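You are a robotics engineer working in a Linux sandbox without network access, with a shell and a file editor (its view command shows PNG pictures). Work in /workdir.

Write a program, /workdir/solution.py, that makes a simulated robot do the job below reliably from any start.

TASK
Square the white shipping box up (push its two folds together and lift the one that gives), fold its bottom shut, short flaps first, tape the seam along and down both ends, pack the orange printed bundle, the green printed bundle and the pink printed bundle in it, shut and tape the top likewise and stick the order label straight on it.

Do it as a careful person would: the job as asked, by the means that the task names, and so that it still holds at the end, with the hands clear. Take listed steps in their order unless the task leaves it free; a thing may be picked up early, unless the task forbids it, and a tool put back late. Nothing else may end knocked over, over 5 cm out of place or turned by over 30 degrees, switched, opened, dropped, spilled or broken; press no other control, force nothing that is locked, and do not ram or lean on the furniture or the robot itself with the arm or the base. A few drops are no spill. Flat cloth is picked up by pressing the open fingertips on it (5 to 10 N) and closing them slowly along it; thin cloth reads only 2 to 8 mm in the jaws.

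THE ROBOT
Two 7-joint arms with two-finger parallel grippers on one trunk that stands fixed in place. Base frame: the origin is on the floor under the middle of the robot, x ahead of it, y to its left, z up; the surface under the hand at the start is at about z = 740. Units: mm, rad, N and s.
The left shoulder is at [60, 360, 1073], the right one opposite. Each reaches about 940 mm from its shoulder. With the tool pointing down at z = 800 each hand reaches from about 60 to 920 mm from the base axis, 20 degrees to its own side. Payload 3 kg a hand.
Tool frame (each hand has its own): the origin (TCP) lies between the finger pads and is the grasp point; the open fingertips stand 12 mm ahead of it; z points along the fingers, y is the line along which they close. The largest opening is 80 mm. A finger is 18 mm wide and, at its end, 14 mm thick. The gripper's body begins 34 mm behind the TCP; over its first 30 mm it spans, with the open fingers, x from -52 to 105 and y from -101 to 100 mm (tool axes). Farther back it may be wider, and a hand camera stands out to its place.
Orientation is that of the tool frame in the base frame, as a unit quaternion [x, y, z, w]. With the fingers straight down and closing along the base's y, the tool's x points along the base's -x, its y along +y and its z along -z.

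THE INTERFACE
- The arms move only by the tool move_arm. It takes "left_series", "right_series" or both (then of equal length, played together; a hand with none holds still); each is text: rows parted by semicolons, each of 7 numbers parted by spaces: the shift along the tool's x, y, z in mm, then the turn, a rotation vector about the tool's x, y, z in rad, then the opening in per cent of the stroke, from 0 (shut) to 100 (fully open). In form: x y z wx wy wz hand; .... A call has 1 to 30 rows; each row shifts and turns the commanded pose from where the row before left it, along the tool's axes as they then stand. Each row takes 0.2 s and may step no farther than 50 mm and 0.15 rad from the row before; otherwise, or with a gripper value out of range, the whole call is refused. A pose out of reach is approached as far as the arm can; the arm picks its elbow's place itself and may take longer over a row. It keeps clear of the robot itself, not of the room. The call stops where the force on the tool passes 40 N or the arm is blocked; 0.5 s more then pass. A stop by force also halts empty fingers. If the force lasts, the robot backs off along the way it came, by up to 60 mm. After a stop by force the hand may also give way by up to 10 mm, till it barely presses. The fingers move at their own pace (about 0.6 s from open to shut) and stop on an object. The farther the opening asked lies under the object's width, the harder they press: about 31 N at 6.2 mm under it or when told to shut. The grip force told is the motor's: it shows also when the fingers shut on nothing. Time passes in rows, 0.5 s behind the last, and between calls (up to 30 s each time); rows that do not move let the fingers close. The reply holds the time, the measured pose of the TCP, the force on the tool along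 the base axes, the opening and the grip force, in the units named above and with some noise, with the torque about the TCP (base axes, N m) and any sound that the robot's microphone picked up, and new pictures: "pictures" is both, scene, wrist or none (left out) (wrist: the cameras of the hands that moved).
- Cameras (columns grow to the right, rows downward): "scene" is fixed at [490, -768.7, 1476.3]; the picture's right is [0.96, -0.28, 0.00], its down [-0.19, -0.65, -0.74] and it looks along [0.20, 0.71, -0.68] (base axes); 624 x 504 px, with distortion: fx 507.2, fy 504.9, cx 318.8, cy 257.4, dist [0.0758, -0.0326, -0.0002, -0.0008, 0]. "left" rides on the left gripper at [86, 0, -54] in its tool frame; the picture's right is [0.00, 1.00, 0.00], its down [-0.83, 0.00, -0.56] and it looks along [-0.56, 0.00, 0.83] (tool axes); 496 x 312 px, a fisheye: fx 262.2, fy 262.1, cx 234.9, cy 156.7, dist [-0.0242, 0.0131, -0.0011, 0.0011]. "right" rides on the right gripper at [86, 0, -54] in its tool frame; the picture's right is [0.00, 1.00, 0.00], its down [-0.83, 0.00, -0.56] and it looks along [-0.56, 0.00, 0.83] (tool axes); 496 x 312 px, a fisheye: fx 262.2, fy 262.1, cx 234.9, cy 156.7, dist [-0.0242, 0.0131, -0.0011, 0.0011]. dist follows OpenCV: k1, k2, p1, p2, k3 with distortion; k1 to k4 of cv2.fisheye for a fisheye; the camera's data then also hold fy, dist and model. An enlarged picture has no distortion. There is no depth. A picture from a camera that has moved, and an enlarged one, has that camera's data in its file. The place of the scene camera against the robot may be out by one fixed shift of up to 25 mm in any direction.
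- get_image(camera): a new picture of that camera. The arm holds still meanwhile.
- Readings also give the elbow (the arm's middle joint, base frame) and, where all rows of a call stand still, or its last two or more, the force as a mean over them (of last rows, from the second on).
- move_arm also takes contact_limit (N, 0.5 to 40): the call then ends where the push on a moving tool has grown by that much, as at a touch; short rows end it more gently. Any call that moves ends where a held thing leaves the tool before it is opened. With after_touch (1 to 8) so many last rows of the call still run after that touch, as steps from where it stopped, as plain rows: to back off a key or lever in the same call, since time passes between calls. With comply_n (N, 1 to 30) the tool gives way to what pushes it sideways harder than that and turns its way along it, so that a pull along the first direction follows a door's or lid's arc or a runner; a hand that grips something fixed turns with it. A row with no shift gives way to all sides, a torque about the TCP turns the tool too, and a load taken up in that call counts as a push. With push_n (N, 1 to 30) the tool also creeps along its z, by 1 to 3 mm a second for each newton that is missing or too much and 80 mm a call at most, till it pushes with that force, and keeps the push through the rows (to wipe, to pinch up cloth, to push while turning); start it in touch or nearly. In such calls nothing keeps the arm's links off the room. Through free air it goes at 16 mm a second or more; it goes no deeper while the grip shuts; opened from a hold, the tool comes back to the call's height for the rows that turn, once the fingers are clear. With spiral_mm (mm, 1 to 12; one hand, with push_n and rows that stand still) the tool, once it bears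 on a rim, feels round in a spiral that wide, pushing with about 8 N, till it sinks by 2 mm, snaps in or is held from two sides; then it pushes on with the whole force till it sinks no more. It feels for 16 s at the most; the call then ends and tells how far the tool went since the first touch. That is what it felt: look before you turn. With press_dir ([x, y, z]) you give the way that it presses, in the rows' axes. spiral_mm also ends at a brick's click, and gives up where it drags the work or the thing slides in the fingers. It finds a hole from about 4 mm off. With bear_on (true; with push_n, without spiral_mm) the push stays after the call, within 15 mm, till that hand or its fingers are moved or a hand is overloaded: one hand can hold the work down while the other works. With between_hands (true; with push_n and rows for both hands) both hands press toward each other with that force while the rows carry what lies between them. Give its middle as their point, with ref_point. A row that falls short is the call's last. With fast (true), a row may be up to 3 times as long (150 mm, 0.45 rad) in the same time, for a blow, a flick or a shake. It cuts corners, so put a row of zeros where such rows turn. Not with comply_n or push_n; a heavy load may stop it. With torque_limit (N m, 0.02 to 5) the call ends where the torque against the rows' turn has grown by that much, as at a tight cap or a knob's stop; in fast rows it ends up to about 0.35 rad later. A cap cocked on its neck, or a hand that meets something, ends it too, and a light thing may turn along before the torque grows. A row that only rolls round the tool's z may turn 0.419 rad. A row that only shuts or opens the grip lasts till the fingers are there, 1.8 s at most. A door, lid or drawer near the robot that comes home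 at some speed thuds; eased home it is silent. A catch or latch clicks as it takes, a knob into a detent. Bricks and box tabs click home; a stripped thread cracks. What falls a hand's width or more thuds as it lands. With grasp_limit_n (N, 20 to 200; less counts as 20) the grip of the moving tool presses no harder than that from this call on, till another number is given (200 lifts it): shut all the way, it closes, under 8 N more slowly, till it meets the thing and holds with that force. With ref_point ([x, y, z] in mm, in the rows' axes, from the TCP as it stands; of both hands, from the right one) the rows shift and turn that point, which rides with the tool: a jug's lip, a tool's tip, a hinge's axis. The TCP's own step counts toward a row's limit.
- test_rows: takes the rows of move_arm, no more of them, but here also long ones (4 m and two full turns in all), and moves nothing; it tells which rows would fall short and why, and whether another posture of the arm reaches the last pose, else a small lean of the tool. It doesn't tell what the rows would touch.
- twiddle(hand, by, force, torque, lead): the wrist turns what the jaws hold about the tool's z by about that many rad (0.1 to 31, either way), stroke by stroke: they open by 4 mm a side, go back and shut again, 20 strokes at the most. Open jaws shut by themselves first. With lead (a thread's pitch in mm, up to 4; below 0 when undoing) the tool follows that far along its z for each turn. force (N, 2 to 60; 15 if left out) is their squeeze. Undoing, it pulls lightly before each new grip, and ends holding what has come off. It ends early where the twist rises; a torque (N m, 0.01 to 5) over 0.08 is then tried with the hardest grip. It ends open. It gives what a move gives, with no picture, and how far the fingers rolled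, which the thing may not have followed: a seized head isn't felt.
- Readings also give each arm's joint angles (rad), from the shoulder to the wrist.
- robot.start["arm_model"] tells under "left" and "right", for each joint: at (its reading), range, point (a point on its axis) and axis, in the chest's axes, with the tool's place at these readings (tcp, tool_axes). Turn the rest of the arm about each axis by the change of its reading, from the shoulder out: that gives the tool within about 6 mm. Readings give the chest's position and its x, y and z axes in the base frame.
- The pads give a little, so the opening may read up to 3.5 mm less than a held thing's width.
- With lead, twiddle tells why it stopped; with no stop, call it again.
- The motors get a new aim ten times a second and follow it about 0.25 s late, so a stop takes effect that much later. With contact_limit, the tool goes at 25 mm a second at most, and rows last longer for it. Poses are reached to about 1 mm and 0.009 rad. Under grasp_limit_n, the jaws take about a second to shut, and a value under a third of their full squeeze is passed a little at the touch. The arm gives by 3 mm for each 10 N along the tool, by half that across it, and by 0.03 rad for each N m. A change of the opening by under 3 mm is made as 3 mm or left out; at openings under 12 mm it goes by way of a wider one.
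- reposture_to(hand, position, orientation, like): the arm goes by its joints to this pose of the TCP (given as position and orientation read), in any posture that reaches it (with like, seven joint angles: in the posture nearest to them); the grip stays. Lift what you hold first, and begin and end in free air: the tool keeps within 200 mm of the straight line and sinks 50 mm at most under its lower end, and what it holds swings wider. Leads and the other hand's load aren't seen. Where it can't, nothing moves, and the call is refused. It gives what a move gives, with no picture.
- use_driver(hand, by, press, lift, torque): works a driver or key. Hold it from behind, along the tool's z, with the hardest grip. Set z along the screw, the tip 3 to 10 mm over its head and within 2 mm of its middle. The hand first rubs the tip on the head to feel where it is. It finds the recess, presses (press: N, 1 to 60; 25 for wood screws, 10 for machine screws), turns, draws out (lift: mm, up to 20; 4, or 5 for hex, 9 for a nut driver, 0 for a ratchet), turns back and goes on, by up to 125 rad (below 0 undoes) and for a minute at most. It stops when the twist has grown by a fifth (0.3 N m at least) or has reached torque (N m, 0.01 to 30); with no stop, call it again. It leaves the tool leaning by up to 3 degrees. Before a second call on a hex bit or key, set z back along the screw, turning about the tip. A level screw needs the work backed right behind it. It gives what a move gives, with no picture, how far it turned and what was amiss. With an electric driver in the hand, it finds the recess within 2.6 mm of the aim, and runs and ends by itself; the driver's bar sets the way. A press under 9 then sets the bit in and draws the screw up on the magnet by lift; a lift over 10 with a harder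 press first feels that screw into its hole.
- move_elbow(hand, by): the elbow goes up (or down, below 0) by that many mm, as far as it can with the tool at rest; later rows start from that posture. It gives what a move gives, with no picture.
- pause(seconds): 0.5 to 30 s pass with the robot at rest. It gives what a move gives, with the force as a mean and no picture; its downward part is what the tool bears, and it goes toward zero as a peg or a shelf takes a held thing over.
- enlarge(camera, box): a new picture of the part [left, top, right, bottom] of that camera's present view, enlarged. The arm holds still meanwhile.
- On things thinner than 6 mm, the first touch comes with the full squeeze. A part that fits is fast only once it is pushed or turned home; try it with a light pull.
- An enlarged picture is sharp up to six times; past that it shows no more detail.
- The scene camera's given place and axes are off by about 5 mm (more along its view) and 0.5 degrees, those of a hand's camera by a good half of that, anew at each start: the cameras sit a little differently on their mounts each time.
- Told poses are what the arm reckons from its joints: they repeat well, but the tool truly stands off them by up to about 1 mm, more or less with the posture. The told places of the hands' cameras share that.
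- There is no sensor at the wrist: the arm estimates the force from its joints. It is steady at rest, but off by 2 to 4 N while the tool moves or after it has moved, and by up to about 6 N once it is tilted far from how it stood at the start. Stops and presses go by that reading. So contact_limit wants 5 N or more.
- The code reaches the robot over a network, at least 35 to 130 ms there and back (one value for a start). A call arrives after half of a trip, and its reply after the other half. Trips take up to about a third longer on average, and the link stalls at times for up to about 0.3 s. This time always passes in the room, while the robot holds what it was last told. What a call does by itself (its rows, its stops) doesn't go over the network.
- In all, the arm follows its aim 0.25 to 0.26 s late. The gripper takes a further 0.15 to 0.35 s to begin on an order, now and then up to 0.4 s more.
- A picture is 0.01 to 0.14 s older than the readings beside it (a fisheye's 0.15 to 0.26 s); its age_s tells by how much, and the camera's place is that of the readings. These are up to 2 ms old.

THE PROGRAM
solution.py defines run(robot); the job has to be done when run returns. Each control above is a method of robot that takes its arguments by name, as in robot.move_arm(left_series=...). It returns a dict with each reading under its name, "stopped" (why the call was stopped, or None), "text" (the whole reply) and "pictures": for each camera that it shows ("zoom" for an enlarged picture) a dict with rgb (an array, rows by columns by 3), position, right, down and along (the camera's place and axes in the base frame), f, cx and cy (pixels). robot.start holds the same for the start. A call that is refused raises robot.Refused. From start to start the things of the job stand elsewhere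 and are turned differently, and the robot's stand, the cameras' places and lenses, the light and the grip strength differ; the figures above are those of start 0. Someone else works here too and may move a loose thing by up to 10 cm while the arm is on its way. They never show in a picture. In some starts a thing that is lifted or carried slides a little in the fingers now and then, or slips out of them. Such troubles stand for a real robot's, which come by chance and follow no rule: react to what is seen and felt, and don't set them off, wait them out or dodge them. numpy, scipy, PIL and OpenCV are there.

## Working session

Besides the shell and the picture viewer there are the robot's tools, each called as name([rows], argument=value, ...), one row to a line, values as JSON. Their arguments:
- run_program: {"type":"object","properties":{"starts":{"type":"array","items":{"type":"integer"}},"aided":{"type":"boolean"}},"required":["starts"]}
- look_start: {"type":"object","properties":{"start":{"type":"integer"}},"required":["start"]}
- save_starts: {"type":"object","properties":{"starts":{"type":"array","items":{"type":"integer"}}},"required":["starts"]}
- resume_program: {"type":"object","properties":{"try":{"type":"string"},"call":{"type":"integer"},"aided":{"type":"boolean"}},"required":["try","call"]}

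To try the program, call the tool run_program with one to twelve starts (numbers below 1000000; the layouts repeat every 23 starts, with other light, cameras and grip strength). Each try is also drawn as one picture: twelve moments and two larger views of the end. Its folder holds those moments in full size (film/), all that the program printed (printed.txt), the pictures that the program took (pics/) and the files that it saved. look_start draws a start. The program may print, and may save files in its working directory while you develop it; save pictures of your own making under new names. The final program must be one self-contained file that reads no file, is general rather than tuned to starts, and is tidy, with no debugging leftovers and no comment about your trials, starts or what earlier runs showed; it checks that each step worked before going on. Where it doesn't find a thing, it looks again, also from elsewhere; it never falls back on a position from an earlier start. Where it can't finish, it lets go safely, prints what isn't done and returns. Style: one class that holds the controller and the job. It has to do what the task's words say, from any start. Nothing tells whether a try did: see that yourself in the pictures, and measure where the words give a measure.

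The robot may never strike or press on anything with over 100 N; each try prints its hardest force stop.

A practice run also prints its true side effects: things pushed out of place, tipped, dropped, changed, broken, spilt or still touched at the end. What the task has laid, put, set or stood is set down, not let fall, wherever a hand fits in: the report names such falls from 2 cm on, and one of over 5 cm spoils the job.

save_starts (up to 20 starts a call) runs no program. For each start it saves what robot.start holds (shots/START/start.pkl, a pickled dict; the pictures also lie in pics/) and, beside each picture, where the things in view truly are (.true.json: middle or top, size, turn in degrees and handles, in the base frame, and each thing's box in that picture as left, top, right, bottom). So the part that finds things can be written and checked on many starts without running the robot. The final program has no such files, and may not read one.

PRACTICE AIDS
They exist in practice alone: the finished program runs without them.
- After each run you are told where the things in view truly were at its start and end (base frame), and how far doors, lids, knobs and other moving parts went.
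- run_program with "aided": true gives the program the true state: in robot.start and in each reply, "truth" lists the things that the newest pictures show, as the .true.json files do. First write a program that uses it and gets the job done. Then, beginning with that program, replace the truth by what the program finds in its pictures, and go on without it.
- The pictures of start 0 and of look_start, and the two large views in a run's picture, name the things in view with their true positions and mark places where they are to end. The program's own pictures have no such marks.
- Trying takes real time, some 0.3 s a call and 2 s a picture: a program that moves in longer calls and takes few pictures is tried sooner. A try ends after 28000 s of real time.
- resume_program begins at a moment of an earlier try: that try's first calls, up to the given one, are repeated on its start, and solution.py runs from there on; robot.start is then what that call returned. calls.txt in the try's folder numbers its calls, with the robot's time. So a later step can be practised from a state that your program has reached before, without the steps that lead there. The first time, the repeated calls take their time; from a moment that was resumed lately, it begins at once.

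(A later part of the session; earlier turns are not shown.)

```bash
cd /workdir; sed -n 1,400p src/e_job.py
```

```text
    # ------------------------------------------------------------ squaring up

    def place_for_flat(self):
        def merit(spot):
            way = [self.box + (spot - self.box) * part for part in np.linspace(0.1, 1.0, 10)]
            room = min(clearance(spot, 215.0, 70.0, self.things), 55.0)
            return room + 3 * min(10.0, *(clearance(on, 215.0, 126.0, self.things) for on in way)) - abs(spot[1] - 20.0) / 10
        return max((np.array([self.table_edge + 77.0, y, -90.0]) for y in np.arange(-180.0, 160.0, 5.0)), key=merit)

    def lay_out(self):
        """Slide the flat box under two fingertips to where both folds are free."""
        def press(hand, spot, height):
            centre, u, _ = axes(spot, height)
            return resting(centre - SIDE[hand] * 120.0 * u, Z, downward(-SIDE[hand] * u))

        for _ in range(4):
            goal = self.place_for_flat()
            if np.all(np.abs(self.box - goal) < [12.0, 20.0, 3.0]):
                return
            self.travel(900.0, *(press(hand, self.box, 770.0) for hand in HANDS))
            self.both(press, [(self.box, 770.0)])
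            self.both(press, [(self.box, TABLE + 4.0)], step=5.0, settle=2)
            self.both(press, [(goal, TABLE + 4.0)], step=8.0, swing=2.0, settle=1)
            self.both(press, [(goal, 770.0)], step=10.0)
            self.box = goal
            self.look_at_box('flat')
        raise RuntimeError('the flat box does not slide into place')

    def open_flat(self):
        """Push the folds together, lift the one that gives and bend the creases past square."""
        if self.state == 'flat':
            self.lay_out()
        centre, u, n = axes(self.box, TABLE + 3.0)
        first = max(2.0, self.corner)
        hinge = centre + (LONG - WIDE * cos(first)) / 2 * u

        def on_fold(hand, long_up, short_up, squeeze, lean=0.0, slide=0.0, lift=0.0):
            pivot = hinge + slide * u + lift * Z
            short = cos(short_up) * u + sin(short_up) * Z
            folds = {'left': pivot + LONG * (sin(long_up) * Z - cos(long_up) * u), 'right': pivot + WIDE * short}
            inward = SIDE[hand] * unit(folds['right'] - folds['left'])
            spread = long_up + short_up
            point = folds[hand] + (squeeze - 1.2 * CARD * sin(spread / 2)) * inward
            if hand == 'left':
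                rotation, above_tip = downward(-u, lean), 1.0
                point = point + np.interp(spread, [60, 100], [0, 8]) * short
            else:
                rotation, above_tip = downward(u, np.interp(spread, [100, 142], [0, 13])), 4.0
            return point + rotation @ [FINGER_HALF, 0.0, above_tip - TIP], rotation, 0.0

        rising = [(0, 6, 10), (0, 12, 9), (0, 20, 6), (4, 22, 6)]
        lifting = [(10, 30, 3), (15, 35, 3), (25, 45, 3, 10, 10), (35, 55, 3, 20, 25), (42, 65, 3, 28, 35),
                   (46, 74, 3, 35, 35), (50, 80, 3, 40, 35), (55, 87, 3, 47, 35)]
        self.both(on_fold, [(0, first, -9, 0, 0, 120 + first), (0, first, -9, 0, 0, 30)])
        self.both(on_fold, [(0, first, -9)], step=8.0)
        self.both(on_fold, [(0, first, 10)], step=3.0, settle=1)
        for stages, step in (rising, 4.0), (lifting, 8.0):
            self.both(on_fold, [stage for stage in stages if stage[0] + stage[1] > first] or [(0, first, 10)], step=step)
        self.trace('open130')
        self.wait(30)
        self.both(on_fold, [(49, 84, 2, 41, 35), (42, 81, 2, 35, 35), (30, 77, 2, 28, 35), (20, 73, 2, 20, 35),
                            (10, 69, 2, 12, 35), (1, 65, 2, 8, 35)], step=8.0, settle=1)
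        self.trace('down')
        self.move(left=shifted(self.aim['left'], -14 * u), right=on_fold('right', 1, 65, -12, 0, 35), step=4.0)
        self.move(left=shifted(self.aim['left'], 200 * Z - 10 * u),
                  right=shifted(self.aim['right'], 30 * u + 150 * Z), step=20.0)
        self.trace('free')
        self.box = np.array([*(hinge - 70.0 * u)[:2], self.box[2]])

    @staticmethod
    def clamp(point, outward, axis, roll, tilt):
        """Open fingertips against a wall; at roll 0 the camera is up and the wrist raised by tilt."""
        rotation = turn(axis, roll) @ frame(-cos(tilt) * outward - sin(tilt) * Z, Z)
        return point - rotation @ [FINGER_HALF * np.clip(tilt / 7.0, -1, 1), 0.0, TIP], rotation, 75.0

    def unclamp(self):
        """Lower the box between the hands until it stands, and part them."""
        self.move(*(shifted(self.aim[hand], -150.0 * Z) for hand in HANDS), step=5.0, contact_limit=8, may_stop=True)
        self.move(*(shifted(self.aim[hand], 40.0 * SIDE[hand] * Y) for hand in HANDS), step=5.0, may_stop=True)

    def stand_up(self):
        """Take the lying sleeve between both hands and stand it on its top flaps."""
        centre, u, n = axes(self.box)
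        start = centre + 80.0 * (1 / sin(self.corner) - 1) * cos(self.corner) * u
        goal = np.array([self.table_edge + 97.0, np.clip(-10.0, centre[1] - 60.0, centre[1] + 60.0), self.box[2]])
        end = axes(goal)[0] + 32.0 * n

        def on_end(hand, part, apart, lift=0.0):
            height = 129.0 * sin(90 * part) + 112.0 * cos(90 * part) + 12.0 * min(1, 8 * part, 8 * (1 - part))
            middle = start + (end - start) * part + (TABLE + 2.0 + height + lift) * Z
            return self.clamp(middle - SIDE[hand] * apart * u, -SIDE[hand] * u, -u, 90 * part - 60, 25.0)

        for hand in HANDS:
            self.rise(1100.0, hand)
            self.repose(hand, on_end(hand, 0, 260.0, 270.0), 'tip')
        self.both(on_end, [(0, 200.0, 60.0), (0, 180.0)], step=30.0)
        self.trace('near')
        for apart in 144.0, 139.0, 135.0, 132.0, 129.0:
            self.both(on_end, [(0, apart)], step=4.0, settle=1)
            if max(np.linalg.norm(self.force(hand)) for hand in HANDS) > 27.0:
                break
        self.log('squeezed', apart, self.force('left'))
        self.trace('clamped')
        self.put_down = self.unclamp
        if apart > 132.0:
            raise RuntimeError('the sleeve jams between the hands')
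        self.both(on_end, [(part, apart) for part in np.linspace(0, 1, 17)], settle=1)
        self.put_down = None
        self.trace('up')
        self.both(on_end, [(1, 165.0)], step=4.0)
        self.both(on_end, [(1, 240.0, 150.0)])
        self.box = goal
        self.go_home()

    def on_long_flap(self, hand, spot, corner, height, opening):
        """The waypoint for pinching a long flap of the upturned box from above."""
        centre, u, n = axes(spot, height)
        across = sin(corner) * n + cos(corner) * u
        return centre + SIDE[hand] * ((WIDE / 2 + CARD / 2) * across - 90.0 * u), downward(-SIDE[hand] * u, 10.0), opening

    def take_long_flaps(self, corner):
        spot = self.box
        self.move(*(shifted(self.aim[hand], (1040.0 - self.aim[hand][0][2]) * Z) for hand in HANDS))
        self.travel(1040.0, *(self.on_long_flap(hand, spot, corner, 1040.0, 50.0) for hand in HANDS))
        self.both(self.on_long_flap, [(spot, corner, 1010.0, 50.0)])
        self.both(self.on_long_flap, [(spot, corner, 974.0, 50.0)], step=5.0, contact_limit=12)
        self.grip(0.0, *HANDS)
        self.trace('pinched')
        if min(map(self.width, HANDS)) < 0.8:
            raise RuntimeError('the long flaps are not in the fingers')
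        self.both(self.on_long_flap, [(spot, corner, 984.0, 0.0)], step=5.0)

    def leave_long_flaps(self):
        self.move(*(shifted(self.aim[hand], -10.0 * Z) for hand in HANDS), step=5.0, settle=1)
        self.grip(60.0, *HANDS)
        self.rise(1040.0, step=25.0)

    def square(self):
        """Shear the standing box by its long flaps until it stays square by itself."""
        def shear(*corners):
            self.both(self.on_long_flap, [(self.box, corner, 984.0, 0.0) for corner in np.linspace(*corners, 8)],
                      step=8.0, settle=1)

        for attempt in range(4):
            if abs(self.corner - 90.0) < 3.0:
                return
            farthest = 132.0 if attempt and self.corner < 90.0 else self.corner
            self.take_long_flaps(self.corner)
            shear(self.corner, farthest)
            self.wait(30 if attempt else 1)
            shear(farthest, 90.0)
            self.leave_long_flaps()
            self.look_at_box('upturned')
        raise RuntimeError('the box does not stay square')

    # ------------------------------------------------------------ folding

    def fold_short_bottom(self):
        """Press both short flaps far into the upturned box, so that they stay shut."""
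        self.square()
        centre, u, n = axes(self.box, CREASES['bottom'][0])

        def on_flap(hand, inward, up):
            point = centre - SIDE[hand] * (LONG / 2 - inward + 40.0) * u + up * Z
            return point + TIP * Z, downward(-n), 100.0

        self.travel(1040.0, *(on_flap(hand, -26, 50) for hand in HANDS))
        self.both(on_flap, [(-26, 50)])
        self.both(on_flap, [(8, 45), (20, 25), (22, 0), (19, -20), (15, -36)], step=6.0, settle=1)
        self.trace('fold')
        self.wait(30)
        self.both(on_flap, [(22, 0), (20, 60), (10, 150)], step=12.0)

    def place_for_box(self):
        """Where the right arm can tape both ends, and the hands and the spread flaps have room at the gun and the bundles."""
        def cost(spot):
            crowding = (max(0.0, 18.0 - clearance(spot, HALF_LONG, HALF_WIDE, self.things))
                        + max(0.0, 10.0 - clearance(spot, LONG / 2, HALF_WIDE + FLAP, {'gun': gun}))
                        + max(0.0, self.things['gun'][1] + 243.0 - spot[1]))
            return (sum(self.grasp_for(colour, self.things[colour], spot)[0] for colour in COLOURS)
                    + 8 * crowding + abs(spot[1] + 70.0) / 5)

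        gun = self.things['gun'] + self.shift_for_gun()
        x = np.clip(655.0, self.table_edge + 110.0, self.table_edge + 130.0)
        return min((np.array([x, y, bearing([x, y] - SHOULDER['right'][:2]) - 41.0]) for y in np.arange(-140.0, 41.0, 10.0)),
                   key=cost)

    def carry_box(self):
        """Carry the upturned box by its long flaps to where the rest of the job is done."""
        def carry():
            self.take_long_flaps(90.0)
            self.put_down = self.leave_long_flaps
            self.both(self.on_long_flap, [(spot, 90.0, 984.0, 0.0) for spot in np.linspace(self.box, goal, 15)], step=20.0)
            self.box = goal.copy()
            self.release()

        def arrived():
            self.look_at_box('half shut')
            return np.all(np.abs(self.box - goal) < [12.0, 15.0, 4.0])

        goal = self.place_for_box()
        self.persist(carry, arrived)

    def behind_long_flap(self, hand, end, shut, reach, lean, gap=0.0):
        """Shut fingers on a long flap's outside, reach mm from its crease; shut is 0 upright, 90 closed."""
        centre, u, n = axes(self.box, CREASES[end][1])
        out = SIDE[hand] * n
        rotation = downward(out, lean)
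        crease = centre + (WIDE / 2 + CARD / 2) * out + 45.0 * u
        flap, normal = cos(shut) * Z - sin(shut) * out, sin(shut) * Z + cos(shut) * out
        if shut < -lean:
            edge = crease + FLAP * flap + (CARD / 2 + gap) * rotation[:, 0]
            return edge + rotation @ [FINGER_HALF, 0.0, FLAP - reach - TIP], rotation, 0.0
        return resting(crease + reach * flap + (CARD / 2 + gap) * normal, normal, rotation)

    def fold_long_bottom(self):
        def on_flap(hand, *stage):
            return self.behind_long_flap(hand, 'bottom', *stage)

        self.travel(1040.0, *(on_flap(hand, 0, 62, 15, 18) for hand in HANDS))
        self.both(on_flap, [(0, 62, 15, 14)], step=30.0)
        self.both(on_flap, [(shut, np.interp(shut, [45, 90], [62, 48]), 15 + shut / 9, -shut / 45)
                            for shut in range(0, 91, 10)], step=6.0, settle=1)
        self.trace('closed')
        self.wait(30)
        self.take_over_flaps('bottom')

    def on_seam(self, end, along, aside, swivel, lean, gap, opening):
        """The left hand's waypoint for holding the shut flaps; swivel 0 has the wrist aside, 90 at the near end."""
        centre, u, n = axes(self.box, CREASES[end][1] + CARD / 2 + gap)
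        return resting(centre + along * u + aside * n, Z, downward(turn(Z, swivel) @ n, lean), opening)

    def take_over_flaps(self, end):
        """Set the left hand astride the seam's near end, so that it holds both flaps and frees the right."""
        def astride(shut, gap=0.0):
            return self.on_seam(end, -112, 58 * (1 - sin(shut)), 90, 8, 58 * cos(shut) + gap, 60)

        self.move(right=self.behind_long_flap('right', end, 90, 48, 25, -6), step=3.0)
        self.move(left=[self.behind_long_flap('left', end, shut, 50, 25, 3) for shut in (75, 60, 45, 30, 15)]
                  + [self.behind_long_flap('left', end, 10, 110, 25, 20)], step=10.0)
        self.trace('let up')
        self.move(left=[shifted(astride(0, 60), 60 * axes(self.box)[2]), astride(0, 40), astride(10)], step=25.0)
        self.move(left=[astride(shut) for shut in range(20, 81, 10)] + [astride(90, -7)], step=5.0, settle=1)
        self.trace('astride')
        self.move(right=shifted(self.aim['right'], 60 * Z), step=15.0)
        self.trace('held')
        self.look_at_held_flaps(end)

    def fold_short_top(self):
        """Press both short flaps far in at once, so that the box does not slide; the left wrist leans clear of the right."""
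        centre, u, _ = axes(self.box, CREASES['top'][0])

        def on_flap(hand, inward, up):
            point = centre - SIDE[hand] * (LONG / 2 - inward - FINGER_HALF) * u + up * Z
            return resting(point, Z, reaching(hand, point + TIP * Z, downward(-u, 21.0 * (hand == 'left')))[1])

        self.go_home()
        self.travel(970.0, *(on_flap(hand, -38, 100) for hand in HANDS))
        self.both(on_flap, [(-38, 100)])
        self.both(on_flap, [(-38, 61)], step=5.0, contact_limit=10)
        self.both(on_flap, [(0, 58), (16, 42), (22, 15), (22, -19)], step=6.0, settle=1)
        self.trace('shorts')
        self.wait(30)
        self.both(on_flap, [(22, 0), (20, 60), (10, 120)], step=12.0)

    def fold_long_top(self):
        """Shut the long flaps; the right hand keeps the short ones down till the first lies over them."""
        centre, _, n = axes(self.box, CREASES['top'][0])

        def on_long(hand, *stage):
            return self.behind_long_flap(hand, 'top', *stage)

        def over_shorts(height):
            return centre - 25.0 * n + (height - centre[2] + TIP) * Z, downward(-n), 0.0

        self.travel(950.0, left=on_long('left', -79, 66, 25, 20), right=over_shorts(900.0))
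        self.move(right=over_shorts(830.0))
        self.press('right', 60.0, 12.0)
        self.trace('clamp')
        raising = [(shut, 66, 25, -1) for shut in range(-79, 1, 10)]
        self.move(left=on_long('left', -79, 66, 25, 15), step=20.0)
        self.move(left=[on_long('left', *stage) for stage in raising]
                  + [on_long('left', shut, 62, 25 + shut / 2, -1) for shut in range(10, 41, 10)], step=6.0, settle=1)
        self.trace('p40')
        self.move(right=[over_shorts(900.0), shifted(over_shorts(960.0), -100.0 * n)], step=15.0)
        self.move(left=[on_long('left', shut, 78 - 0.4 * shut, 57 - 0.3 * shut, -2) for shut in range(50, 91, 10)],
                  step=6.0, settle=1)
        self.trace('p90')
        self.move(right=[shifted(on_long('right', -79, 66, 25, 20), 100.0 * Z), on_long('right', -79, 66, 25, 15)], step=20.0)
        self.move(right=[on_long('right', *stage) for stage in raising]
                  + [on_long('right', shut, np.interp(shut, [40, 90], [62, 48]), 25, -2) for shut in range(10, 91, 10)],
                  step=6.0, settle=1)
        self.trace('q90')
        self.wait(30)
        self.take_over_flaps('top')

    # ------------------------------------------------------------ taping

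    def on_gun(self, lift, opening=None, back=0.0):
        centre, u, _ = axes(self.things['gun'], GUN_HEIGHT + lift)
        return centre + turn(Z, bearing(u)) @ GUN_GRIP - back * u, downward(-u, GUN_LEAN), opening

    def gun_route(self):
        """The way from the lying gun to where it hangs head down by the box; the jaws stay level."""
        centre, u, n = axes(self.box, 1150.0)
        start, end = self.on_gun(300.0), centre + 147.0 * u - 96.0 * n
        route = [self.on_gun(20.0), start]
        for part, yawed, pitch in (0.3, 0.35, 0), (0.6, 0.7, 0), (0.8, 0.9, 15), (1, 1, 35), (1, 1, 90):
            yaw = (1 - yawed) * self.things['gun'][2] + yawed * (self.box[2] - 90.0)
            route.append((start[0] + (end - start[0]) * part, turn(Z, yaw) @ turn(Y, pitch) @ downward(-X, GUN_LEAN)))
        return route

    def shift_for_gun(self):
        """The least that the gun has to be slid for the hand to come down clear of the label feeder."""
        centre, u, _ = axes(self.things['gun'])
        for distance, angle in product(range(0, 120, 4), (90, 120, 150, 180)):
            shift = distance * turn(Z, angle) @ u
            if clearance([*(centre + 59.0 * u + shift)[:2], bearing(u)], 39.0, 101.0, {'label': self.things['label']}) > 3.0:
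                return shift
        raise RuntimeError('there is no room for the hand at the tape gun')

    def make_room_at_gun(self):
        """If the label feeder is in the hand's way, slide the gun aside by the top of its handle."""
        shift, u = self.shift_for_gun(), axes(self.things['gun'])[1]
        if not shift.any():
            return
        top = self.on_gun(15.0, back=8.0)[0], downward(-u), 70.0
        self.travel(900.0, right=top)
        self.move(right=shifted(top, 40.0 * Z))
        self.move(right=top, step=8.0, settle=1)
        self.grip(0.0, 'right')
        self.move(right=shifted(top[:2], shift + 2.0 * unit(shift)), step=4.0, settle=1, may_stop=True)
        self.grip(70.0, 'right')
        self.things['gun'] = self.things['gun'] + shift
        self.look_at('gun', 'right', 1030.0)

    def grip_gun(self):
        """Shut the right hand on the gun's handle; tell whether it is in the fingers."""
        self.look_at('gun', 'right', 1030.0)
        self.make_room_at_gun()
        self.travel(900.0, right=self.on_gun(0.0, 70.0, 9.0))
        if not (self.move(right=self.on_gun(50.0, back=9.0), settle=1, may_stop=True) and self.sees_gun_below()
                and self.move(right=self.on_gun(0.0, back=9.0), step=5.0, settle=1, contact_limit=12, may_stop=True)):
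            return False
        self.grip(36.0, 'right')
        self.move(right=self.on_gun(0.0, back=-4.0), step=2.0, settle=1, may_stop=True)
        self.trace('at gun', False)
        self.grip(0.0, 'right')
        in_hand = downward(-X, GUN_LEAN).T
        self.held = in_hand @ (ROLLER - GUN_GRIP), in_hand
        return self.holds('right', GUN_HANDLE)

    def fetch_gun(self):
        """Bring the gun over the box, anew if it slips, while the left hand keeps the flaps down; return where it lay."""
        hold, place = self.aim['left'], None
        for _ in range(5):
            self.go_home('right')
            self.move(left=hold, step=3.0)
            if self.grip_gun():
                place = self.things['gun'].copy() if place is None else place
                self.put_down = partial(self.lay_gun, place)
                if self.move(right=self.gun_route(), step=15.0, swing=5.0, settle=1, may_stop=True):
                    self.true_up('right')
                    return place
                self.release()
            self.move(left=hold, right=(None, None, 70.0), settle=4, may_stop=True)
        raise RuntimeError('the tape gun does not stay in the hand')

    def lay_gun(self, place):
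        """Lay the gun down at a place, if it is still in the hand."""
        self.things['gun'] = place.copy()
        route = self.gun_route()[::-1]
        for attempt in range(3):
            if not self.holds('right', GUN_HANDLE):
                break
            nearest = np.argmin([Rotation.from_matrix(self.aim['right'][1].T @ stage[1]).magnitude() for stage in route])
            self.rise(1060.0, 'right', step=15.0, may_stop=True)
            if attempt:
                self.repose('right', self.on_gun(340.0), 'home')
            if self.move(right=route[-2 if attempt else nearest:], step=15.0, swing=5.0, may_stop=True):
                self.move(right=self.on_gun(0.0), step=4.0, settle=1, may_stop=True)
                break
        self.grip(70.0, 'right')
        self.held = self.put_down = None
        self.rise(900.0, 'right', step=25.0)

    def return_gun(self, place):
        """Put the gun back, picking it up first if it has slipped on the way."""
        self.log_gun()
        if self.held is None and not self.grip_gun():
            raise RuntimeError('the tape gun is not in the fingers')
        self.lay_gun(place)

    def with_gun(self, end, along, up, lean=0.0, twist=0.0):
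        """The waypoint that puts the roller's axis over the seam.

        Lean tips the handle toward the robot. Twist turns the hand further about itself, which loads
        the roller against a wall even where the handle pries the jaws apart.
        """
        centre, u, n = axes(self.box, CREASES[end][1] + CARD / 2)
```

```bash
cd /workdir; sed -n 400,800p src/e_job.py
```

```text
        centre, u, n = axes(self.box, CREASES[end][1] + CARD / 2)
        rotation = turn(n, -lean) @ frame(-n, -Z) @ self.held[1].T
        return centre + along * u + up * Z - rotation @ self.held[0], turn(n, -twist) @ rotation

    def roller(self, end):
        """How far along the seam and how high over it the roller is, by the pose that the arm tells."""
        (place, rotation), (centre, u, _) = self.pose('right'), axes(self.box, CREASES[end][1] + CARD / 2)
        return (place + rotation @ self.held[0] - centre) @ np.column_stack([u, Z])

    def tape_far_end(self, end):
        """Stick the tape to the far end and roll it up over the edge."""
        at, face, n = partial(self.with_gun, end), HALF_LONG + ROLLER_RADIUS, axes(self.box)[2]
        lean = next((lean for lean in range(-8, 8, 2) if stretch('right', at(face + 10, -TAPE_END, lean)) < REACH), 8)
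        self.move(right=at(face + 12, 30), step=15.0, swing=5.0)
        for enough in 0.85, 1.1, 1.4:
            self.move(right=at(face + 12, -TAPE_END, lean), step=12.0, swing=4.0)
            self.move(right=at(face + 6, -TAPE_END, lean), step=5.0, settle=2)
            self.heard, free = '', self.torque('right') @ n
            for twist in np.linspace(0.0, -10.0 * enough, 5):
                self.move(right=at(face - 7, -TAPE_END, lean, twist), step=3.0, swing=1.0, settle=2)
                if free - self.torque('right') @ n > enough:
                    break
            self.move(right=at(face - 7, -8, lean, twist), step=3.0)
            self.log('far %d' % lean, twist, free - self.torque('right') @ n, self.heard.replace('rip', 'r').replace(', ', ''))
            if self.hears('rip'):
                self.move(right=[at(face - 7, 4, lean / 2), at(face - 7, 20), at(HALF_LONG - 10, 20)], step=3.0, swing=2.0, settle=2)
                return
            self.move(right=at(face + 12, -8, lean), step=5.0, swing=2.0)
        raise RuntimeError('the tape does not stick to the far end')

    def tape_seam(self, end):
        """Feel for the flaps, which tells how far the gun has crept in the jaws, and roll along the seam."""
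        at, free, height = partial(self.with_gun, end), self.force('right')[2], 20.0
        while self.force('right')[2] - free < 6.0:
            height -= 2.0
            if height < -6.0:
                raise RuntimeError('the tape gun does not meet the flaps')
            self.move(right=at(HALF_LONG - 10, height), settle=2)
        crept = self.roller(end)[1] - ROLLER_RADIUS + 0.4
        self.log('crept', crept, self.force('right')[2] - free)
        self.held = self.held[0] + crept * self.held[1][:, 0], self.held[1]
        self.move(right=at(75, 8.5, -6), step=8.0, swing=2.0)
        self.hold_taped_part(end)
        self.log(self.heard.replace('rip', 'r').replace(', ', ''))
        self.heard = ''
        self.move(right=[at(along, 8.5 - lean / 25, lean) for along, lean in ((0, 0), (-40, 10), (-80, 20), (3 - HALF_LONG, 30))],
                  step=8.0)
        self.log(self.heard.replace('rip', 'r').replace(', ', ''))
        if self.hears('snap') or not self.hears('rip'):
            raise RuntimeError('the tape does not run along the seam')

    def tape_near_end(self, end):
        """Swing the handle down round the near edge and roll the tape down; return how far in the roller is pushed."""
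        at, face, u = partial(self.with_gun, end), -HALF_LONG - ROLLER_RADIUS, axes(self.box)[1]
        self.move(right=[at(3 - HALF_LONG - 22 * sin(over), 21 * cos(over) - 11, np.interp(over, [0, 90], [30, END_LEAN]))
                         for over in range(15, 91, 15)], step=12.0, swing=4.0, settle=2)
        for enough in 6.0, 8.0, 10.0:
            self.heard, free = '', self.force('right') @ u
            for push in range(1, 14, 2):
                self.move(right=at(face + push, -11, END_LEAN), step=3.0, settle=2)
                if free - self.force('right') @ u > enough:
                    break
            self.heard = ''
            self.move(right=at(face + push + 1, -TAPE_END, END_LEAN), step=3.0, settle=2)
            self.log('near', push, free - self.force('right') @ u, self.roller(end)[1], self.heard.replace('rip', 'r').replace(', ', ''))
            if self.hears('rip'):
                return push
            self.move(right=[at(face - 7, up, END_LEAN) for up in (-TAPE_END, -11)], step=5.0, settle=2)
        raise RuntimeError('the tape does not stick to the near end')

    def cut_tape(self, end, push):
        """Tip the blade against the near end until the tape is heard to part."""
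        along = push - 1 - HALF_LONG - ROLLER_RADIUS
        self.move(right=self.with_gun(end, along, 2 - TAPE_END, 46), step=10.0, swing=3.0, settle=2)
        self.heard = ''
        for lean, twist in (40, 0), (38, 3), (37, 6), (36, 9), (35, 12), (32, 12):
            self.move(right=self.with_gun(end, along, 2 - TAPE_END, lean, twist), step=10.0, swing=3.0, settle=2)
            if 'snap' in self.heard:
                break
        self.log('cut at' if 'snap' in self.heard else 'NOT CUT', lean)
        self.move(right=self.with_gun(end, along - 50, 2 - TAPE_END, lean), step=5.0, swing=2.0)
        self.leave_box_top()
        self.move(right=[self.with_gun(end, along - 50, 60, lean), self.with_gun(end, -100, 70, 15)], step=15.0, swing=5.0)
        if not self.hears('snap'):
            raise RuntimeError('the tape is not cut')

    def tape(self, end):
        """Run one strip up the far end, along the seam and down the near end, and cut it."""
        place = self.fetch_gun()
        self.log_gun()
        self.tape_far_end(end)
        self.tape_seam(end)
        self.cut_tape(end, self.tape_near_end(end))
        self.persist(partial(self.return_gun, place), partial(self.sees_gun_at, place))
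        self.look_at_box(end + ' shut')
        if not self.sees_tape(end):
            raise RuntimeError('the tape is not seen along the seam')

    def hold_taped_part(self, end):
        """Take the left hand out of the gun's way and hold the box behind the roller."""
        _, u, n = axes(self.box)
        beside = self.on_seam(end, 10, 58, 0, 35, 30, 20)
        self.move(left=[shifted(self.aim['left'], 30 * Z), shifted(self.aim['left'], 60 * Z + 200 * n),
                        shifted(beside, 140 * n + 40 * Z), beside])
        self.move(left=self.on_seam(end, 10, 58, 0, 35, -9, 20), step=6.0, settle=1)
        self.trace('rehold')

    def leave_box_top(self):
        self.move(left=[shifted(self.aim['left'], 30 * Z), shifted(self.aim['left'], 100 * Z + 150 * Y - 30 * X)], step=25.0)
        self.go_home('left')

    # ------------------------------------------------------------ packing

    def turn_over(self):
        """Take the box between both hands and roll it onto its taped bottom."""
        centre, u, n = axes(self.box)

        def on_wall(hand, height, apart, part, back=0.0):
            point = centre + height * Z + SIDE[hand] * apart * n - back * X
            return self.clamp(point, SIDE[hand] * n, n, 180 * (part - 1), 58 * part - 22)

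        for hand in HANDS:
            self.rise(1100.0, hand)
            self.repose(hand, on_wall(hand, 1130.0, 200.0, 0, 70.0), 'turn')
        self.both(on_wall, [(970.0, 140.0, 0), (853.0, 100.0, 0)], step=30.0)
        self.both(on_wall, [(853.0, HALF_WIDE - 6, 0)], step=4.0, settle=2)
        self.trace('squeezed')
        self.put_down = self.unclamp
        self.both(on_wall, [(935.0, HALF_WIDE - 6, 0)], step=10.0)
        self.both(on_wall, [(935.0, HALF_WIDE - 6, part) for part in np.linspace(0, 1, 33)])
        self.both(on_wall, [(808.0, HALF_WIDE - 6, 1)], step=10.0, settle=1)
        self.both(on_wall, [(800.0, HALF_WIDE - 6, 1)], step=3.0, settle=2)
        self.put_down = None
        self.trace('over')
        self.both(on_wall, [(800.0, 100.0, 1)], step=4.0)
        self.both(on_wall, [(950.0, 200.0, 1)])
        self.go_home()

    def spread(self):
        """Bend the long top flaps outward, to give the hand room."""
        centre, u, n = axes(self.box, CREASES['top'][1])

        def on_flap(hand, outward, up, lean=0.0):
            rotation = downward(SIDE[hand] * n, lean)
            return centre + SIDE[hand] * (WIDE / 2 + CARD / 2 + outward) * n + up * Z - TIP * rotation[:, 2], rotation, 0.0

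        self.travel(970.0, *(on_flap(hand, -22, 120, 15) for hand in HANDS))
        self.both(on_flap, [(-22, 58, 15)], step=20.0)
        self.both(on_flap, [(-5, 58, 12), (15, 52, 8), (30, 38, 4), (38, 18), (36, 0)], step=6.0)
        self.both(on_flap, [(32, -18), (27, -32)], step=5.0, settle=3, contact_limit=20, may_stop=True)
        self.trace('spread')
        self.both(on_flap, [(36, 0), (38, 70), (60, 130)], step=10.0)

    def faults(self, hand, waypoint, box):
        """By how much a hand that is low over the table exceeds what the arm can do and the room that it has."""
        joint = last_joint(hand, waypoint)
        room = hand_clearance(waypoint, {'box': box, 'label': self.things['label']})
        return np.maximum([stretch(hand, waypoint) - REACH - 6.0, joint - 105.0, -200.0 - joint, (10.0 - room) / 2], 0.0).sum()

    def grasp_for(self, colour, spot, box):
        """Choose a hand, an end of a bundle and a lean; return cost and faults, the hand, its pose and the bundle's in it."""
        others, choices = {name: where for name, where in self.things.items() if name != colour}, []
        for hand, flip, (pitch, roll, off_centre) in product(HANDS, (0.0, 180.0), GRASPS):
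            centre, far, _ = axes([*spot[:2], spot[2] + flip], TABLE + 12.0)
            tip, rotation = centre - off_centre * far, turn(far, roll) @ downward(far, pitch, -far)
            place, rotation = reaching(hand, tip - TIP * rotation[:, 2], rotation)
            lift = max(0.0, np.abs(rotation[2, :2]) @ [FINGER_HALF, 42.0] - 9.0)
            grip, lean = (place + lift * Z, rotation), np.degrees(np.arccos(-rotation[2, 2]))
            lying = rotation.T @ frame(np.cross(rotation[:, 1], far), far)
            held = lying @ [off_centre, 0.0, 2.0 - lift] + TIP * Z, lying
            faults = (self.faults(hand, grip, box) + max(0.0, lean - 18.0)
                      + max(0.0, 4.0 - clearance([*tip[:2], spot[2]], FINGER_HALF, 42.0, others)))
            cost = lean + off_centre / 3 + 10 * (hand == 'right') + stretch(hand, grip) / 100 + 5 * faults
            choices.append((cost, faults, hand, grip, held))
        return min(choices, key=lambda choice: choice[0])

    def drag_for(self, colour):
        """Choose where to press on a bundle and how to slide it to a better place; return the cost, hand, waypoint and shift."""
        spot, choices = self.things[colour], []
        centre, u, _ = axes(spot, TABLE + SECTIONS[0][1])
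        others = {'box': self.box, **{name: where for name, where in self.things.items() if name != colour}}
        for (along, heading), distance in product(DRAGS, (50.0, 90.0, 130.0)):
            shift = distance * turn(Z, heading) @ u
            way = [spot + part * shift for part in (0.0, 0.5, 1.0)]
            room = [min(5.0, clearance(on, BUNDLE_LONG / 2, SECTIONS[0][0] / 2, others)) for on in way]
            beyond = way[2][0] + abs(u[0]) * BUNDLE_LONG / 2 - self.table_edge - TABLE_DEEP
            if min(room) < room[0] or way[2][0] < self.table_edge + 60.0 or min(beyond, shift[0]) > 10.0:
                continue
            cost = self.grasp_for(colour, way[2], self.box)[0] + distance / 10
            for hand, camera, lean in product(HANDS, range(0, 360, 90), (0.0, 15.0)):
                point = centre + along * u
                press = resting(point, Z, reaching(hand, point + TIP * Z, downward(turn(Z, camera) @ u, lean))[1])
                faults = sum(self.faults(hand, shifted(press, part * shift), self.box) for part in (0, 1))
                choices.append((cost + 5 * faults + stretch(hand, press) / 100, hand, press, shift))
        return min(choices, key=lambda choice: choice[0], default=(np.inf,))

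    def drag_bundle(self, colour, hand, press, shift):
        self.go_home()
        self.travel(960.0, **{hand: press})
        self.move(**{hand: shifted(press, 25.0 * Z)}, step=15.0, settle=1, contact_limit=10)
        self.press(hand, 30.0, 6.0)
        self.move(**{hand: shifted(self.aim[hand], shift)}, step=8.0, settle=1)
        self.trace('dragged')
        self.rise(960.0, hand, step=20.0)
        self.things[colour] = self.things[colour] + shift

    def pick_bundle(self, colour):
        """Lift a bundle off the table, sliding it first to where the hand has room; return the hand that has it."""
        for attempt in range(3):
            nearer = 'left' if self.things[colour][1] > 0.0 else 'right'
            self.go_home()
            self.look_at(colour, nearer, 1000.0)
            cost, faults, hand, grip, held = self.grasp_for(colour, self.things[colour], self.box)
            self.log('grasp', cost, faults)
            drag = self.drag_for(colour) if faults > 3.0 and attempt < 2 else (np.inf,)
            if drag[0] > cost + 10.0:
                break
            self.drag_bundle(colour, *drag[1:])
        if hand != nearer:
            self.go_home(nearer)
        self.travel(960.0, **{hand: (*grip, 70.0)})
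        self.move(**{hand: shifted(grip, 110.0 * Z)}, step=30.0, settle=1)
        self.move(**{hand: grip}, step=5.0, settle=1, contact_limit=10)
        self.grip(0.0, hand)
        self.trace('gripped')
        if not self.section(hand):
            raise RuntimeError('the %s bundle is not in the fingers' % colour)
        self.held = held[0] + (self.section(hand)[1] - SECTIONS[0][1]) / 2 * held[1][:, 2], held[1]
        self.put_down = partial(self.return_bundle, hand, grip)
        self.move(**{hand: shifted(grip, 30.0 * Z)}, step=8.0)
        self.rise(990.0, hand, step=20.0)
        return hand

    def return_bundle(self, hand, grip):
        """Lay the bundle, if it is still in the hand, where it was taken from."""
        if self.section(hand):
            self.travel(990.0, **{hand: grip}, step=20.0, swing=5.0)
            self.move(**{hand: shifted(grip, 60.0 * Z)}, step=20.0)
            self.move(**{hand: grip}, step=5.0, contact_limit=8, may_stop=True)

    def with_bundle(self, aside, height, roll):
        """The waypoint that has the held bundle's middle over the box, its far end a little down."""
        centre, u, n = axes(self.box, height)
        rotation = turn(u, roll) @ turn(n, 9.0) @ frame(Z, u) @ self.held[1].T
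        return centre + aside * n - rotation @ self.held[0], rotation

    def lay_in(self, colour):
        """Lay a bundle in the box; the second one also nudges the first against the wall."""
        enter, leave, roll = {'orange': (40, 40, 8), 'green': (-8, 8, 0), 'pink': (-40, -40, -8)}[colour]
        hand = self.pick_bundle(colour)
        self.travel(990.0, **{hand: self.with_bundle(enter, 960.0, roll)}, step=20.0, swing=5.0, settle=1)
        self.look_at_held_bundle(hand, colour)
        self.move(**{hand: self.with_bundle(enter, 950.0, roll)}, step=12.0, swing=4.0)
        self.move(**{hand: self.with_bundle(enter, 815.0, roll)}, step=12.0)
        self.move(**{hand: self.with_bundle(enter, 775.0, roll)}, step=4.0, contact_limit=5, may_stop=True)
        if leave != enter:
            self.move(**{hand: [shifted(self.aim[hand], 3.0 * Z + aside * axes(self.box)[2]) for aside in (0, leave - enter)]},
                      step=3.0, settle=1)
        self.trace('low')
        self.grip(60.0, hand)
        self.held = self.put_down = None
        self.rise(990.0, hand, step=20.0)
        self.trace('out')

    def pack(self, colour):
        self.persist(partial(self.lay_in, colour), partial(self.sees_packed, colour))
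        del self.things[colour]

    # ------------------------------------------------------------ labelling

    @staticmethod
    def with_label(point, forward, pitch, opening):
        """Fingers pointing forward and down by pitch, closing from above and below."""
        return point, frame(cos(pitch) * forward - sin(pitch) * Z, np.cross(Z, forward)), opening

    def peel_label(self):
        self.look_at('label', 'right', 1020.0)
        centre, forward, _ = axes(self.things['label'], LABEL_HEIGHT)
        bar = centre - 36.0 * forward

        def at_bar(back, up, pitch, opening):
            return self.with_label(bar + up * Z - back * (cos(32) * forward - sin(32) * Z), forward, pitch, opening)

        self.travel(950.0, right=at_bar(130, 80, 90, 50.0))
        self.move(right=[at_bar(98, 22, 32, 50.0), at_bar(48, 2, 32, 50.0)], step=25.0, swing=5.0)
        self.move(right=at_bar(18, 2, 32, 50.0), step=4.0, settle=1, contact_limit=12)
        self.grip(0.0, 'right')
        self.move(right=at_bar(22, 20, 32, 0.0), step=3.0)
        self.move(right=at_bar(18, 122, 32, 0.0), step=5.0)
        self.move(right=at_bar(70, 190, 45, 0.0), step=15.0, swing=5.0, settle=1)
        self.trace('peeled')
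        if self.sees_label_on_feeder():
            raise RuntimeError('the label does not come off the feeder')

    def stick_label(self):
        """Lay the label along one flap from its far edge, let go, and rub it down."""
        self.go_home('left')
        self.peel_label()
        centre, u, n = axes(self.box, CREASES['top'][1] + CARD / 2)
        centre = centre - LABEL_ASIDE * n

        def over_box(along, up, pitch, opening=0.0):
            return self.with_label(centre + along * u + up * Z, u, pitch, opening)

        self.move(right=[over_box(-15, 180, 45), over_box(-7, 120, 45)], step=15.0, swing=4.0, settle=3)
        self.move(right=over_box(-7, 86, 45), step=3.0, settle=2)
        self.move(right=[over_box(57 - 105.5 * cos(angle), 105.5 * sin(angle), pitch)
                         for angle, pitch in ((45, 46), (35, 50), (25, 56), (18, 62))], step=4.0, settle=2)
        self.trace('laid')
        self.grip(25.0, 'right')
        self.move(right=[over_box(-60, 33, 70, 25.0), over_box(-80, 38, 80, 25.0)], step=3.0)
        self.move(right=over_box(-90, 100, 90, 0.0), step=8.0)
        self.trace('let go')
        self.move(right=resting(centre + 42.0 * u + 50.0 * Z, Z, downward(n)), step=20.0)
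        for along in range(42, -43, -28):
            self.move(right=[resting(centre + along * u + up * Z, Z, downward(n)) for up in (12, -3, -3, 12)], step=8.0)
        self.trace('rubbed')

    # ------------------------------------------------------------ the job

    def release(self):
        """Put down what is being carried."""
        put_down, self.put_down = self.put_down, None
        if put_down:
            with suppress(RuntimeError):
                put_down()

    def let_go(self):
        """Put down what is being carried, open the hands and take them out of the way."""
        self.release()
        self.held = None
        self.move(*((None, None, max(60.0, self.opening[hand])) for hand in HANDS), settle=4, may_stop=True)
        self.go_home()

    def persist(self, step, is_done):
        """Try a step until it is seen to be done, letting go after a mishap."""
        trouble = 'it has no effect'
        for _ in range(4):
            try:
                step()
            except RuntimeError as error:
                trouble = str(error)
                self.log('\n  RETRY', step, error)
                self.let_go()
            if is_done():
                return
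        raise RuntimeError(trouble)

    def advance(self, step, result):
        """Try a step until the box is seen in the state that it leads to."""
        self.persist(step, partial(self.sees_box, result, self.state))

    def steps(self):
        return [('find the things', self.survey),
                ('open the flat box', partial(self.persist, self.open_flat, self.sees_open_sleeve)),
                ('stand it bottom up', partial(self.advance, self.stand_up, 'upturned')),
                ('fold the short bottom flaps', partial(self.advance, self.fold_short_bottom, 'half shut')),
                ('carry it to its place', self.carry_box),
                ('fold the long bottom flaps', self.fold_long_bottom),
                ('tape the bottom', partial(self.tape, 'bottom')),
                ('turn it over', partial(self.advance, self.turn_over, 'upright')),
                ('spread the top flaps', partial(self.advance, self.spread, 'spread')),
                *(('pack the %s bundle' % colour, partial(self.pack, colour)) for colour in COLOURS),
                ('fold the short top flaps', partial(self.persist, self.fold_short_top, self.sees_bundles_covered)),
                ('fold the long top flaps', self.fold_long_top),
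                ('tape the top', partial(self.tape, 'top')),
                ('stick the label on', partial(self.persist, self.stick_label, self.sees_label_on_box)),
                ('take the hands away', self.go_home)]

    def work(self):
        steps = self.steps()
        for index, (name, step) in enumerate(steps):
            try:
                step()
            except (RuntimeError, self.robot.Refused) as error:
                print('Could not %s: %s.' % (name, error))
                print('Not done:', ', '.join(left for left, _ in steps[index:]) + '.')
                with suppress(RuntimeError, self.robot.Refused):
                    self.let_go()
                return
        print('The box is packed, taped and labelled.')
```

```bash
cd /workdir; cat src/y_aids.py src/y_exp.py src/z_dev.py dev/steps.py dev/mk.py dev/y_exp_ends.py dev/ed.py
```

```text
    def look(s, *hands):
        s.T = {}; super().look(*hands); s.k += 1; s.qs = []
        import sys; tag = sys._getframe(1).f_code.co_name.replace('look_at_', '')
        pickle.dump(dict(pictures={h: {k: v for k, v in p.items() if k != 'tones'} for h, p in zip(hands or HANDS, s.pictures)}, truth=s.T, held=s.held, things=s.things,
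                         reading={k: v for k, v in s.reading.items() if k not in ('pictures', 'arm_model')}, box=s.box), open('v%02d_%s.pkl' % (s.k, tag), 'wb'))
    def find(s, *a, **k):
        r = super().find(*a, **k); s.qs.append('%.2f' % r[2]); return r
    def true_corner(s):
        for n, k in (('left wall', 1), ('right wall', 1), ('back wall', -1)):
            t = s.T.get('white shipping box ' + n)
            if t: return t['now'] if k > 0 else 180 - t['now']
    def err(s, name):
        t = s.T.get({'gun': 'red tape gun', 'label': 'order label'}.get(name, name + ' printed bundle'))
        if not t: return s.things[name].round()
        e = s.things[name] - [*(t['handles'][0] if name == 'gun' else t['centre'])[:2], t['yaw'] + 90 * (name == 'label')]; e[2] = (e[2] + 90) % 180 - 90
        return 'e%s' % e.round().astype(int)
    def search(s, names, *a):
        try: super().search(names, *a)
        finally: print('   search v%d' % s.k, *s.qs, *[s.err(n) for n in names if n in s.things])
    def look_at(s, name, *a):
        g = s.things[name].copy()
        try: super().look_at(name, *a)
        finally: print('   %s v%d' % (name, s.k), *s.qs, s.err(name), 'MOVED %s' % (s.things[name] - g) if np.abs(s.things[name] - g)[:2].max() > 12 else '')
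    def look_at_box(s, *states):
        g = s.box.copy()
        try: super().look_at_box(*states)
        finally: print('   %s v%d' % (s.state, s.k), *s.qs, s.box, 'd%s' % (s.box - g).round().astype(int), 'c%.0f' % (s.corner or 0), s.true_corner() if s.state in ('sleeve', 'upturned', 'half shut') else '', brief(s.T.values()) if s.state in ('half shut', 'spread') and 0 else '')
    def log_gun(s):
        if s.held is not None: s.T = {}; s.note(s.robot.get_image(camera='scene')); s.gun_in_hand(True)
    last = np.zeros(6)
    def gun_in_hand(s, changes=False):
        t = s.T.get('red tape gun')
        if t:
            p, R = s.pose('right'); Q = s.held[1].T @ R.T; now = np.r_[Q @ (np.array(t['handles'][0]) - p) + GUN_GRIP, Q @ (np.array(t['centre']) - p) + GUN_GRIP - [93, 18, 0]]
            if not changes or np.abs(now - s.last).max() > 2.5: s.last = now; print('   gun in hand #%d t%.0f' % (s.robot.n, s.reading['time']), now.round().astype(int), 'g%.0f' % s.reading['right_gripper_force'], s.reading['right_ft_torque'], s.force('right'), p.astype(int))
    def look_at_held_bundle(s, hand, colour):
        h = s.held
        try: super().look_at_held_bundle(hand, colour)
        finally:
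            p, R = s.pose(hand); t = s.T.get(colour + ' printed bundle')
            if t: print(' true slip', h[1].T @ (R.T @ (np.array(t['centre']) - p) - h[0]), t['tilt'])
    def log_label(s):
        t = s.T.get('order label'); c, u, n = axes(s.box)
        if t: print('   label at', round((t['centre'] - c) @ u), round((t['centre'] - c) @ n), t['centre'][2], t['yaw'] + 90 - s.box[2], t['tilt'])
    def log_box(s, colour):
        c, u, n = axes(s.box)
        print('    ', [(t['name'][0], round((t['centre'] - c) @ u), round((t['centre'] - c) @ n), t['centre'][2], round(t['yaw'] - s.box[2]), t['tilt']) for t in s.T.values() if 'bundle' in t['name'] and np.linalg.norm((t['centre'] - c)[:2]) < 150])
    def pack(s, colour):
        if colour == 'orange':
            s.go_home(); s.look_at(colour, 'left', 1000.0)
            c, u, n = axes(s.things[colour], 768.0); bc, bu, bn = axes(s.box)
            s.drag_bundle(colour, 'left', resting(c, Z, downward(Y, 15.0)), -((c - bc) @ bn - 200.0) * bn)
            print('meant', s.things[colour])
        if colour == 'green':
            h = s.pick_bundle(colour); p, R = s.aim[h]; far = R @ s.held[1][:, 0]
            R2 = turn(far * [1, 1, 0], -70.0 * np.sign(far[0])) @ R
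            s.move(**{h: (p - 150 * X - 50 * Y, R2)}, step=15, swing=4); s.move(**{h: shifted(s.aim[h], (835 - s.aim[h][0][2]) * Z)}, step=5, contact_limit=8, may_stop=True)
            s.grip(100.0, h); s.held = s.put_down = None; s.rise(1000.0, h); s.things[colour] = s.things[colour] + [-150, -50, 0]
        super().pack(colour)
    def look_at(s, name, *a):
        g = s.things[name].copy()
        try: Packer.look_at(s, name, *a)
        finally: print('   %s v%d' % (name, s.k), *s.qs, s.err(name), s.things[name] - g, 'tilt', s.T.get(name + ' printed bundle', {}).get('tilt'))

import pickle, os, inspect
VERBOSE = 0
import builtins, io
def print(*a, **k):
    b = io.StringIO(); builtins.print(*a, **k, file=b); t = b.getvalue(); open('detail.txt', 'a').write(t)
    if not QUIET or any(w in t for w in ('!!', 'FAILED', 'RETRY', 'NOT CUT', 'MOVED', '== end')): builtins.print(t.strip()[:260] if QUIET else t, end='\n' if QUIET else '')
np.set_printoptions(precision=1, suppress=True, linewidth=200)
class Proxy:
    def __init__(s, robot, n): s.r, s.n, s.Refused, s.start = robot, n, robot.Refused, robot.start
    def __getattr__(s, name):
        f = getattr(s.r, name)
        def g(**k):
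            s.n += 1
            return f(**k)
        return g
def brief(truth):
    o = []
    for t in truth:
        n = t['name']
        if n == 'white shipping box': o.insert(0, 'BOX%s y%.0f t%.0f' % ([int(v) for v in t['centre']], t['yaw'], t['tilt']))
        elif 'now' in t: o.append(''.join(w[0] for w in n.split()[3:]).replace('bw', 'Bw') + '=%.0f' % t['now'])
    return ' '.join(sorted(o))
class Dev(Packer):
    k = 0; T = {}; margin = {}
    def note(s, reply):
        r = super().note(reply)
        if 'truth' in reply: s.T = {**s.T, **{t['name']: t for t in reply['truth']}}; s.seen = reply['truth']
        lo, hi = np.array([-2.86,-1.73,-2.86,0.1,-2.86,-0.58,-3.65]), np.array([2.86,1.73,2.86,3.04,2.86,3.12,2.08])
        for h in HANDS:
            if h + '_joint angles' in reply:
                q = np.array(reply[h + '_joint angles']); m = np.minimum(q - lo, hi - q)
                if m.min() < s.margin.get(h, (9,))[0]: s.margin[h] = (round(float(m.min()), 2), 'j%d' % (m.argmin() + 1), s.robot.n)
        if reply.get('stopped') and 'changed' not in reply['stopped'] or 'out of reach' in reply['text']: print('  !! call', s.robot.n, reply.get('stopped'), [t[:200] for t in reply['text'].split('\n') if 'out of reach' in t])
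        with open('log.txt', 'a') as f: f.write('%d t%.0f %s %s | %s\n' % (s.robot.n, s.reading['time'], [x.function for x in inspect.stack()[1:6] if x.function not in ('move', 'both', 'note')][0], ' | '.join(' '.join(('%s f%s w%.0f j%s' % (s.pose(h)[0].round().astype(int), s.force(h), s.width(h), np.array(s.reading[h + '_joint angles']))).split()) for h in HANDS), reply.get('heard') or ''))
        if 'thud' in str(reply.get('heard')): print('  !! thud at', s.robot.n)
        return r
    def move(s, *a, **k):
        ok = super().move(*a, **k)
        for h in HANDS:
            d = s.pose(h)[0] - s.aim[h][0]; e = np.degrees(Rotation.from_matrix(s.pose(h)[1].T @ s.aim[h][1]).magnitude())
            if np.linalg.norm(d) > 4 + 0.8 * np.linalg.norm(s.force(h)) or e > 4: print('  ?? call', s.robot.n, h, d, '%.1f deg' % e, s.force(h), repr(s.reading['text'][:VERBOSE]))
        if GUNLOG and s.held is not None and s.width('right') > 15 and s.width('right') < 30:
            s.T = {}; s.note(s.robot.get_image(camera='scene')); s.gun_in_hand(True)
        return ok
    def log(s, *a): print('', *['%.2f' % v if isinstance(v, (float, np.floating)) else getattr(getattr(v, 'func', v), '__name__', v) for v in a], end=';')
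    def show(s, tag):
        o = [tag, '#%d' % s.robot.n, 't=%.0f' % s.reading['time']]
        for h in HANDS: o.append('%s%s f%s w%.0f' % (h[0].upper(), np.round(s.pose(h)[0]).astype(int), s.force(h), s.width(h)) + ' j%.1f,%.1f,%.1f' % tuple(s.reading[h + '_joint angles'][4:]))
        print(' '.join(' '.join(o).split()), s.heard[-30:])
    def trace(s, tag, pic=None):
        if TRACE or pic: s.show(tag)
        if TRACE > 1 if pic is None else pic:
            rep = s.note(s.robot.get_image(camera='scene')); s.k += 1
            cv2.imwrite('s%02d_%s.png' % (s.k, tag), rep['pictures']['scene']['rgb'][:, :, ::-1])
            if 'truth' in rep: print('     ', brief(rep['truth']))
#AIDS
def run(robot):
    first, n = 0, 0
    if RESUME:
        n, d = pickle.load(open('/workdir/runs/%s/at_%s.pkl' % RESUME, 'rb')); first = [a for a, *_ in STEPS].index(RESUME[1])
    p = Dev(Proxy(robot, n))
    if RESUME:
        p.__dict__.update(d); p.reading.update(robot.start)
        for h in HANDS:
            if np.linalg.norm(p.pose(h)[0] - p.aim[h][0]) > 3 + 0.45 * np.linalg.norm(p.force(h)): print('resync', h); p.aim[h] = p.pose(h)
    for name, fn in STEPS[first:]:
        pickle.dump((p.robot.n, {k: v for k, v in p.__dict__.items() if k not in ('robot', 'pictures', 'put_down')}), open('at_%s.pkl' % name, 'wb'))
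        print('==', name, p.robot.n, *['%s%s' % (h[0], m) for h, m in p.margin.items() if m[0] < 0.1]); p.margin = {}
        if name == STOP: return
        try: fn(p)
        except (RuntimeError, robot.Refused) as e:
            import traceback
            print('FAILED', e, [(f.name, f.lineno) for f in traceback.extract_tb(e.__traceback__)][1:]); p.trace('failed', True); print([p.reading[h + '_joint angles'] for h in HANDS]); return
    print('== end', p.robot.n, p.margin)
NAMES = 'survey open tip short carry long tape1 flip splay orange green pink shorts top tape2 label home'.split()
STEPS = [(name, lambda s, i=i: s.steps()[i][1]()) for i, name in enumerate(NAMES)]
import sys, glob, pickle
# usage: mk.py [stop=..] [resume=try:step] [trace=0/1] [aids=0/1]
o = dict(a.split('=') for a in sys.argv[1:])
src = ''.join(open(f).read() for f in sorted(glob.glob('/workdir/src/[a-x]_*.py')))
res = tuple(o['resume'].split(':')) if 'resume' in o else None
dev = open('/workdir/src/z_dev.py').read().replace('#AIDS', open('/workdir/src/y_aids.py').read() + open('/workdir/src/y_exp.py').read())
src += '\nRESUME = %r\nSTOP = %r\nTRACE = %s\nGUNLOG = %s\nQUIET = %s\n' % (res, o.get('stop'), o.get('trace', '0'), o.get('gunlog', '0'), o.get('quiet', '0')) + open('/workdir/dev/steps.py').read() + dev
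open('/workdir/solution.py', 'w').write(src); compile(src, 'solution.py', 'exec')
if res: print('resume', res[0], 'call', pickle.load(open('/workdir/runs/%s/at_%s.pkl' % res, 'rb'))[0])
    def look_at_ends(s, end):
        c, u, n = axes(s.box, CREASES[end][1])
        s.go_home()
        s.travel(CREASES[end][1] + 110, left=(c - 190 * u + 10 * n, downward(-u)), settle=1)
        s.look('left'); s.go_home('left')
        s.travel(CREASES[end][1] + 110, right=(c + 215 * u - 30 * n, downward(-n, 22, -u)), settle=1)
        s.look('right'); s.go_home('right')
    def tape(s, end): super().tape(end); s.look_at_ends(end)
def sub(f, a, b, n=1):
    f='/workdir/src/'+{'a':'a_head.py','b':'b_vision.py','c':'c_ctrl.py','d':'d_look.py','e':'e_job.py','y':'y_aids.py','z':'z_dev.py'}.get(f,f)
    s=open(f).read(); assert s.count(a)>=1, (f,a); assert n==0 or s.count(a)==1, ('many',f,a); open(f,'w').write(s.replace(a,b))
def cut(f, a, b, new):
    f='/workdir/src/'+{'a':'a_head.py','b':'b_vision.py','c':'c_ctrl.py','d':'d_look.py','e':'e_job.py','y':'y_aids.py','z':'z_dev.py'}.get(f,f)
    s=open(f).read(); assert s.count(a)==1,(a,s.count(a)); i=s.index(a); j=s.index(b,i+1) if b else len(s); open(f,'w').write(s[:i]+new+s[j:])
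```

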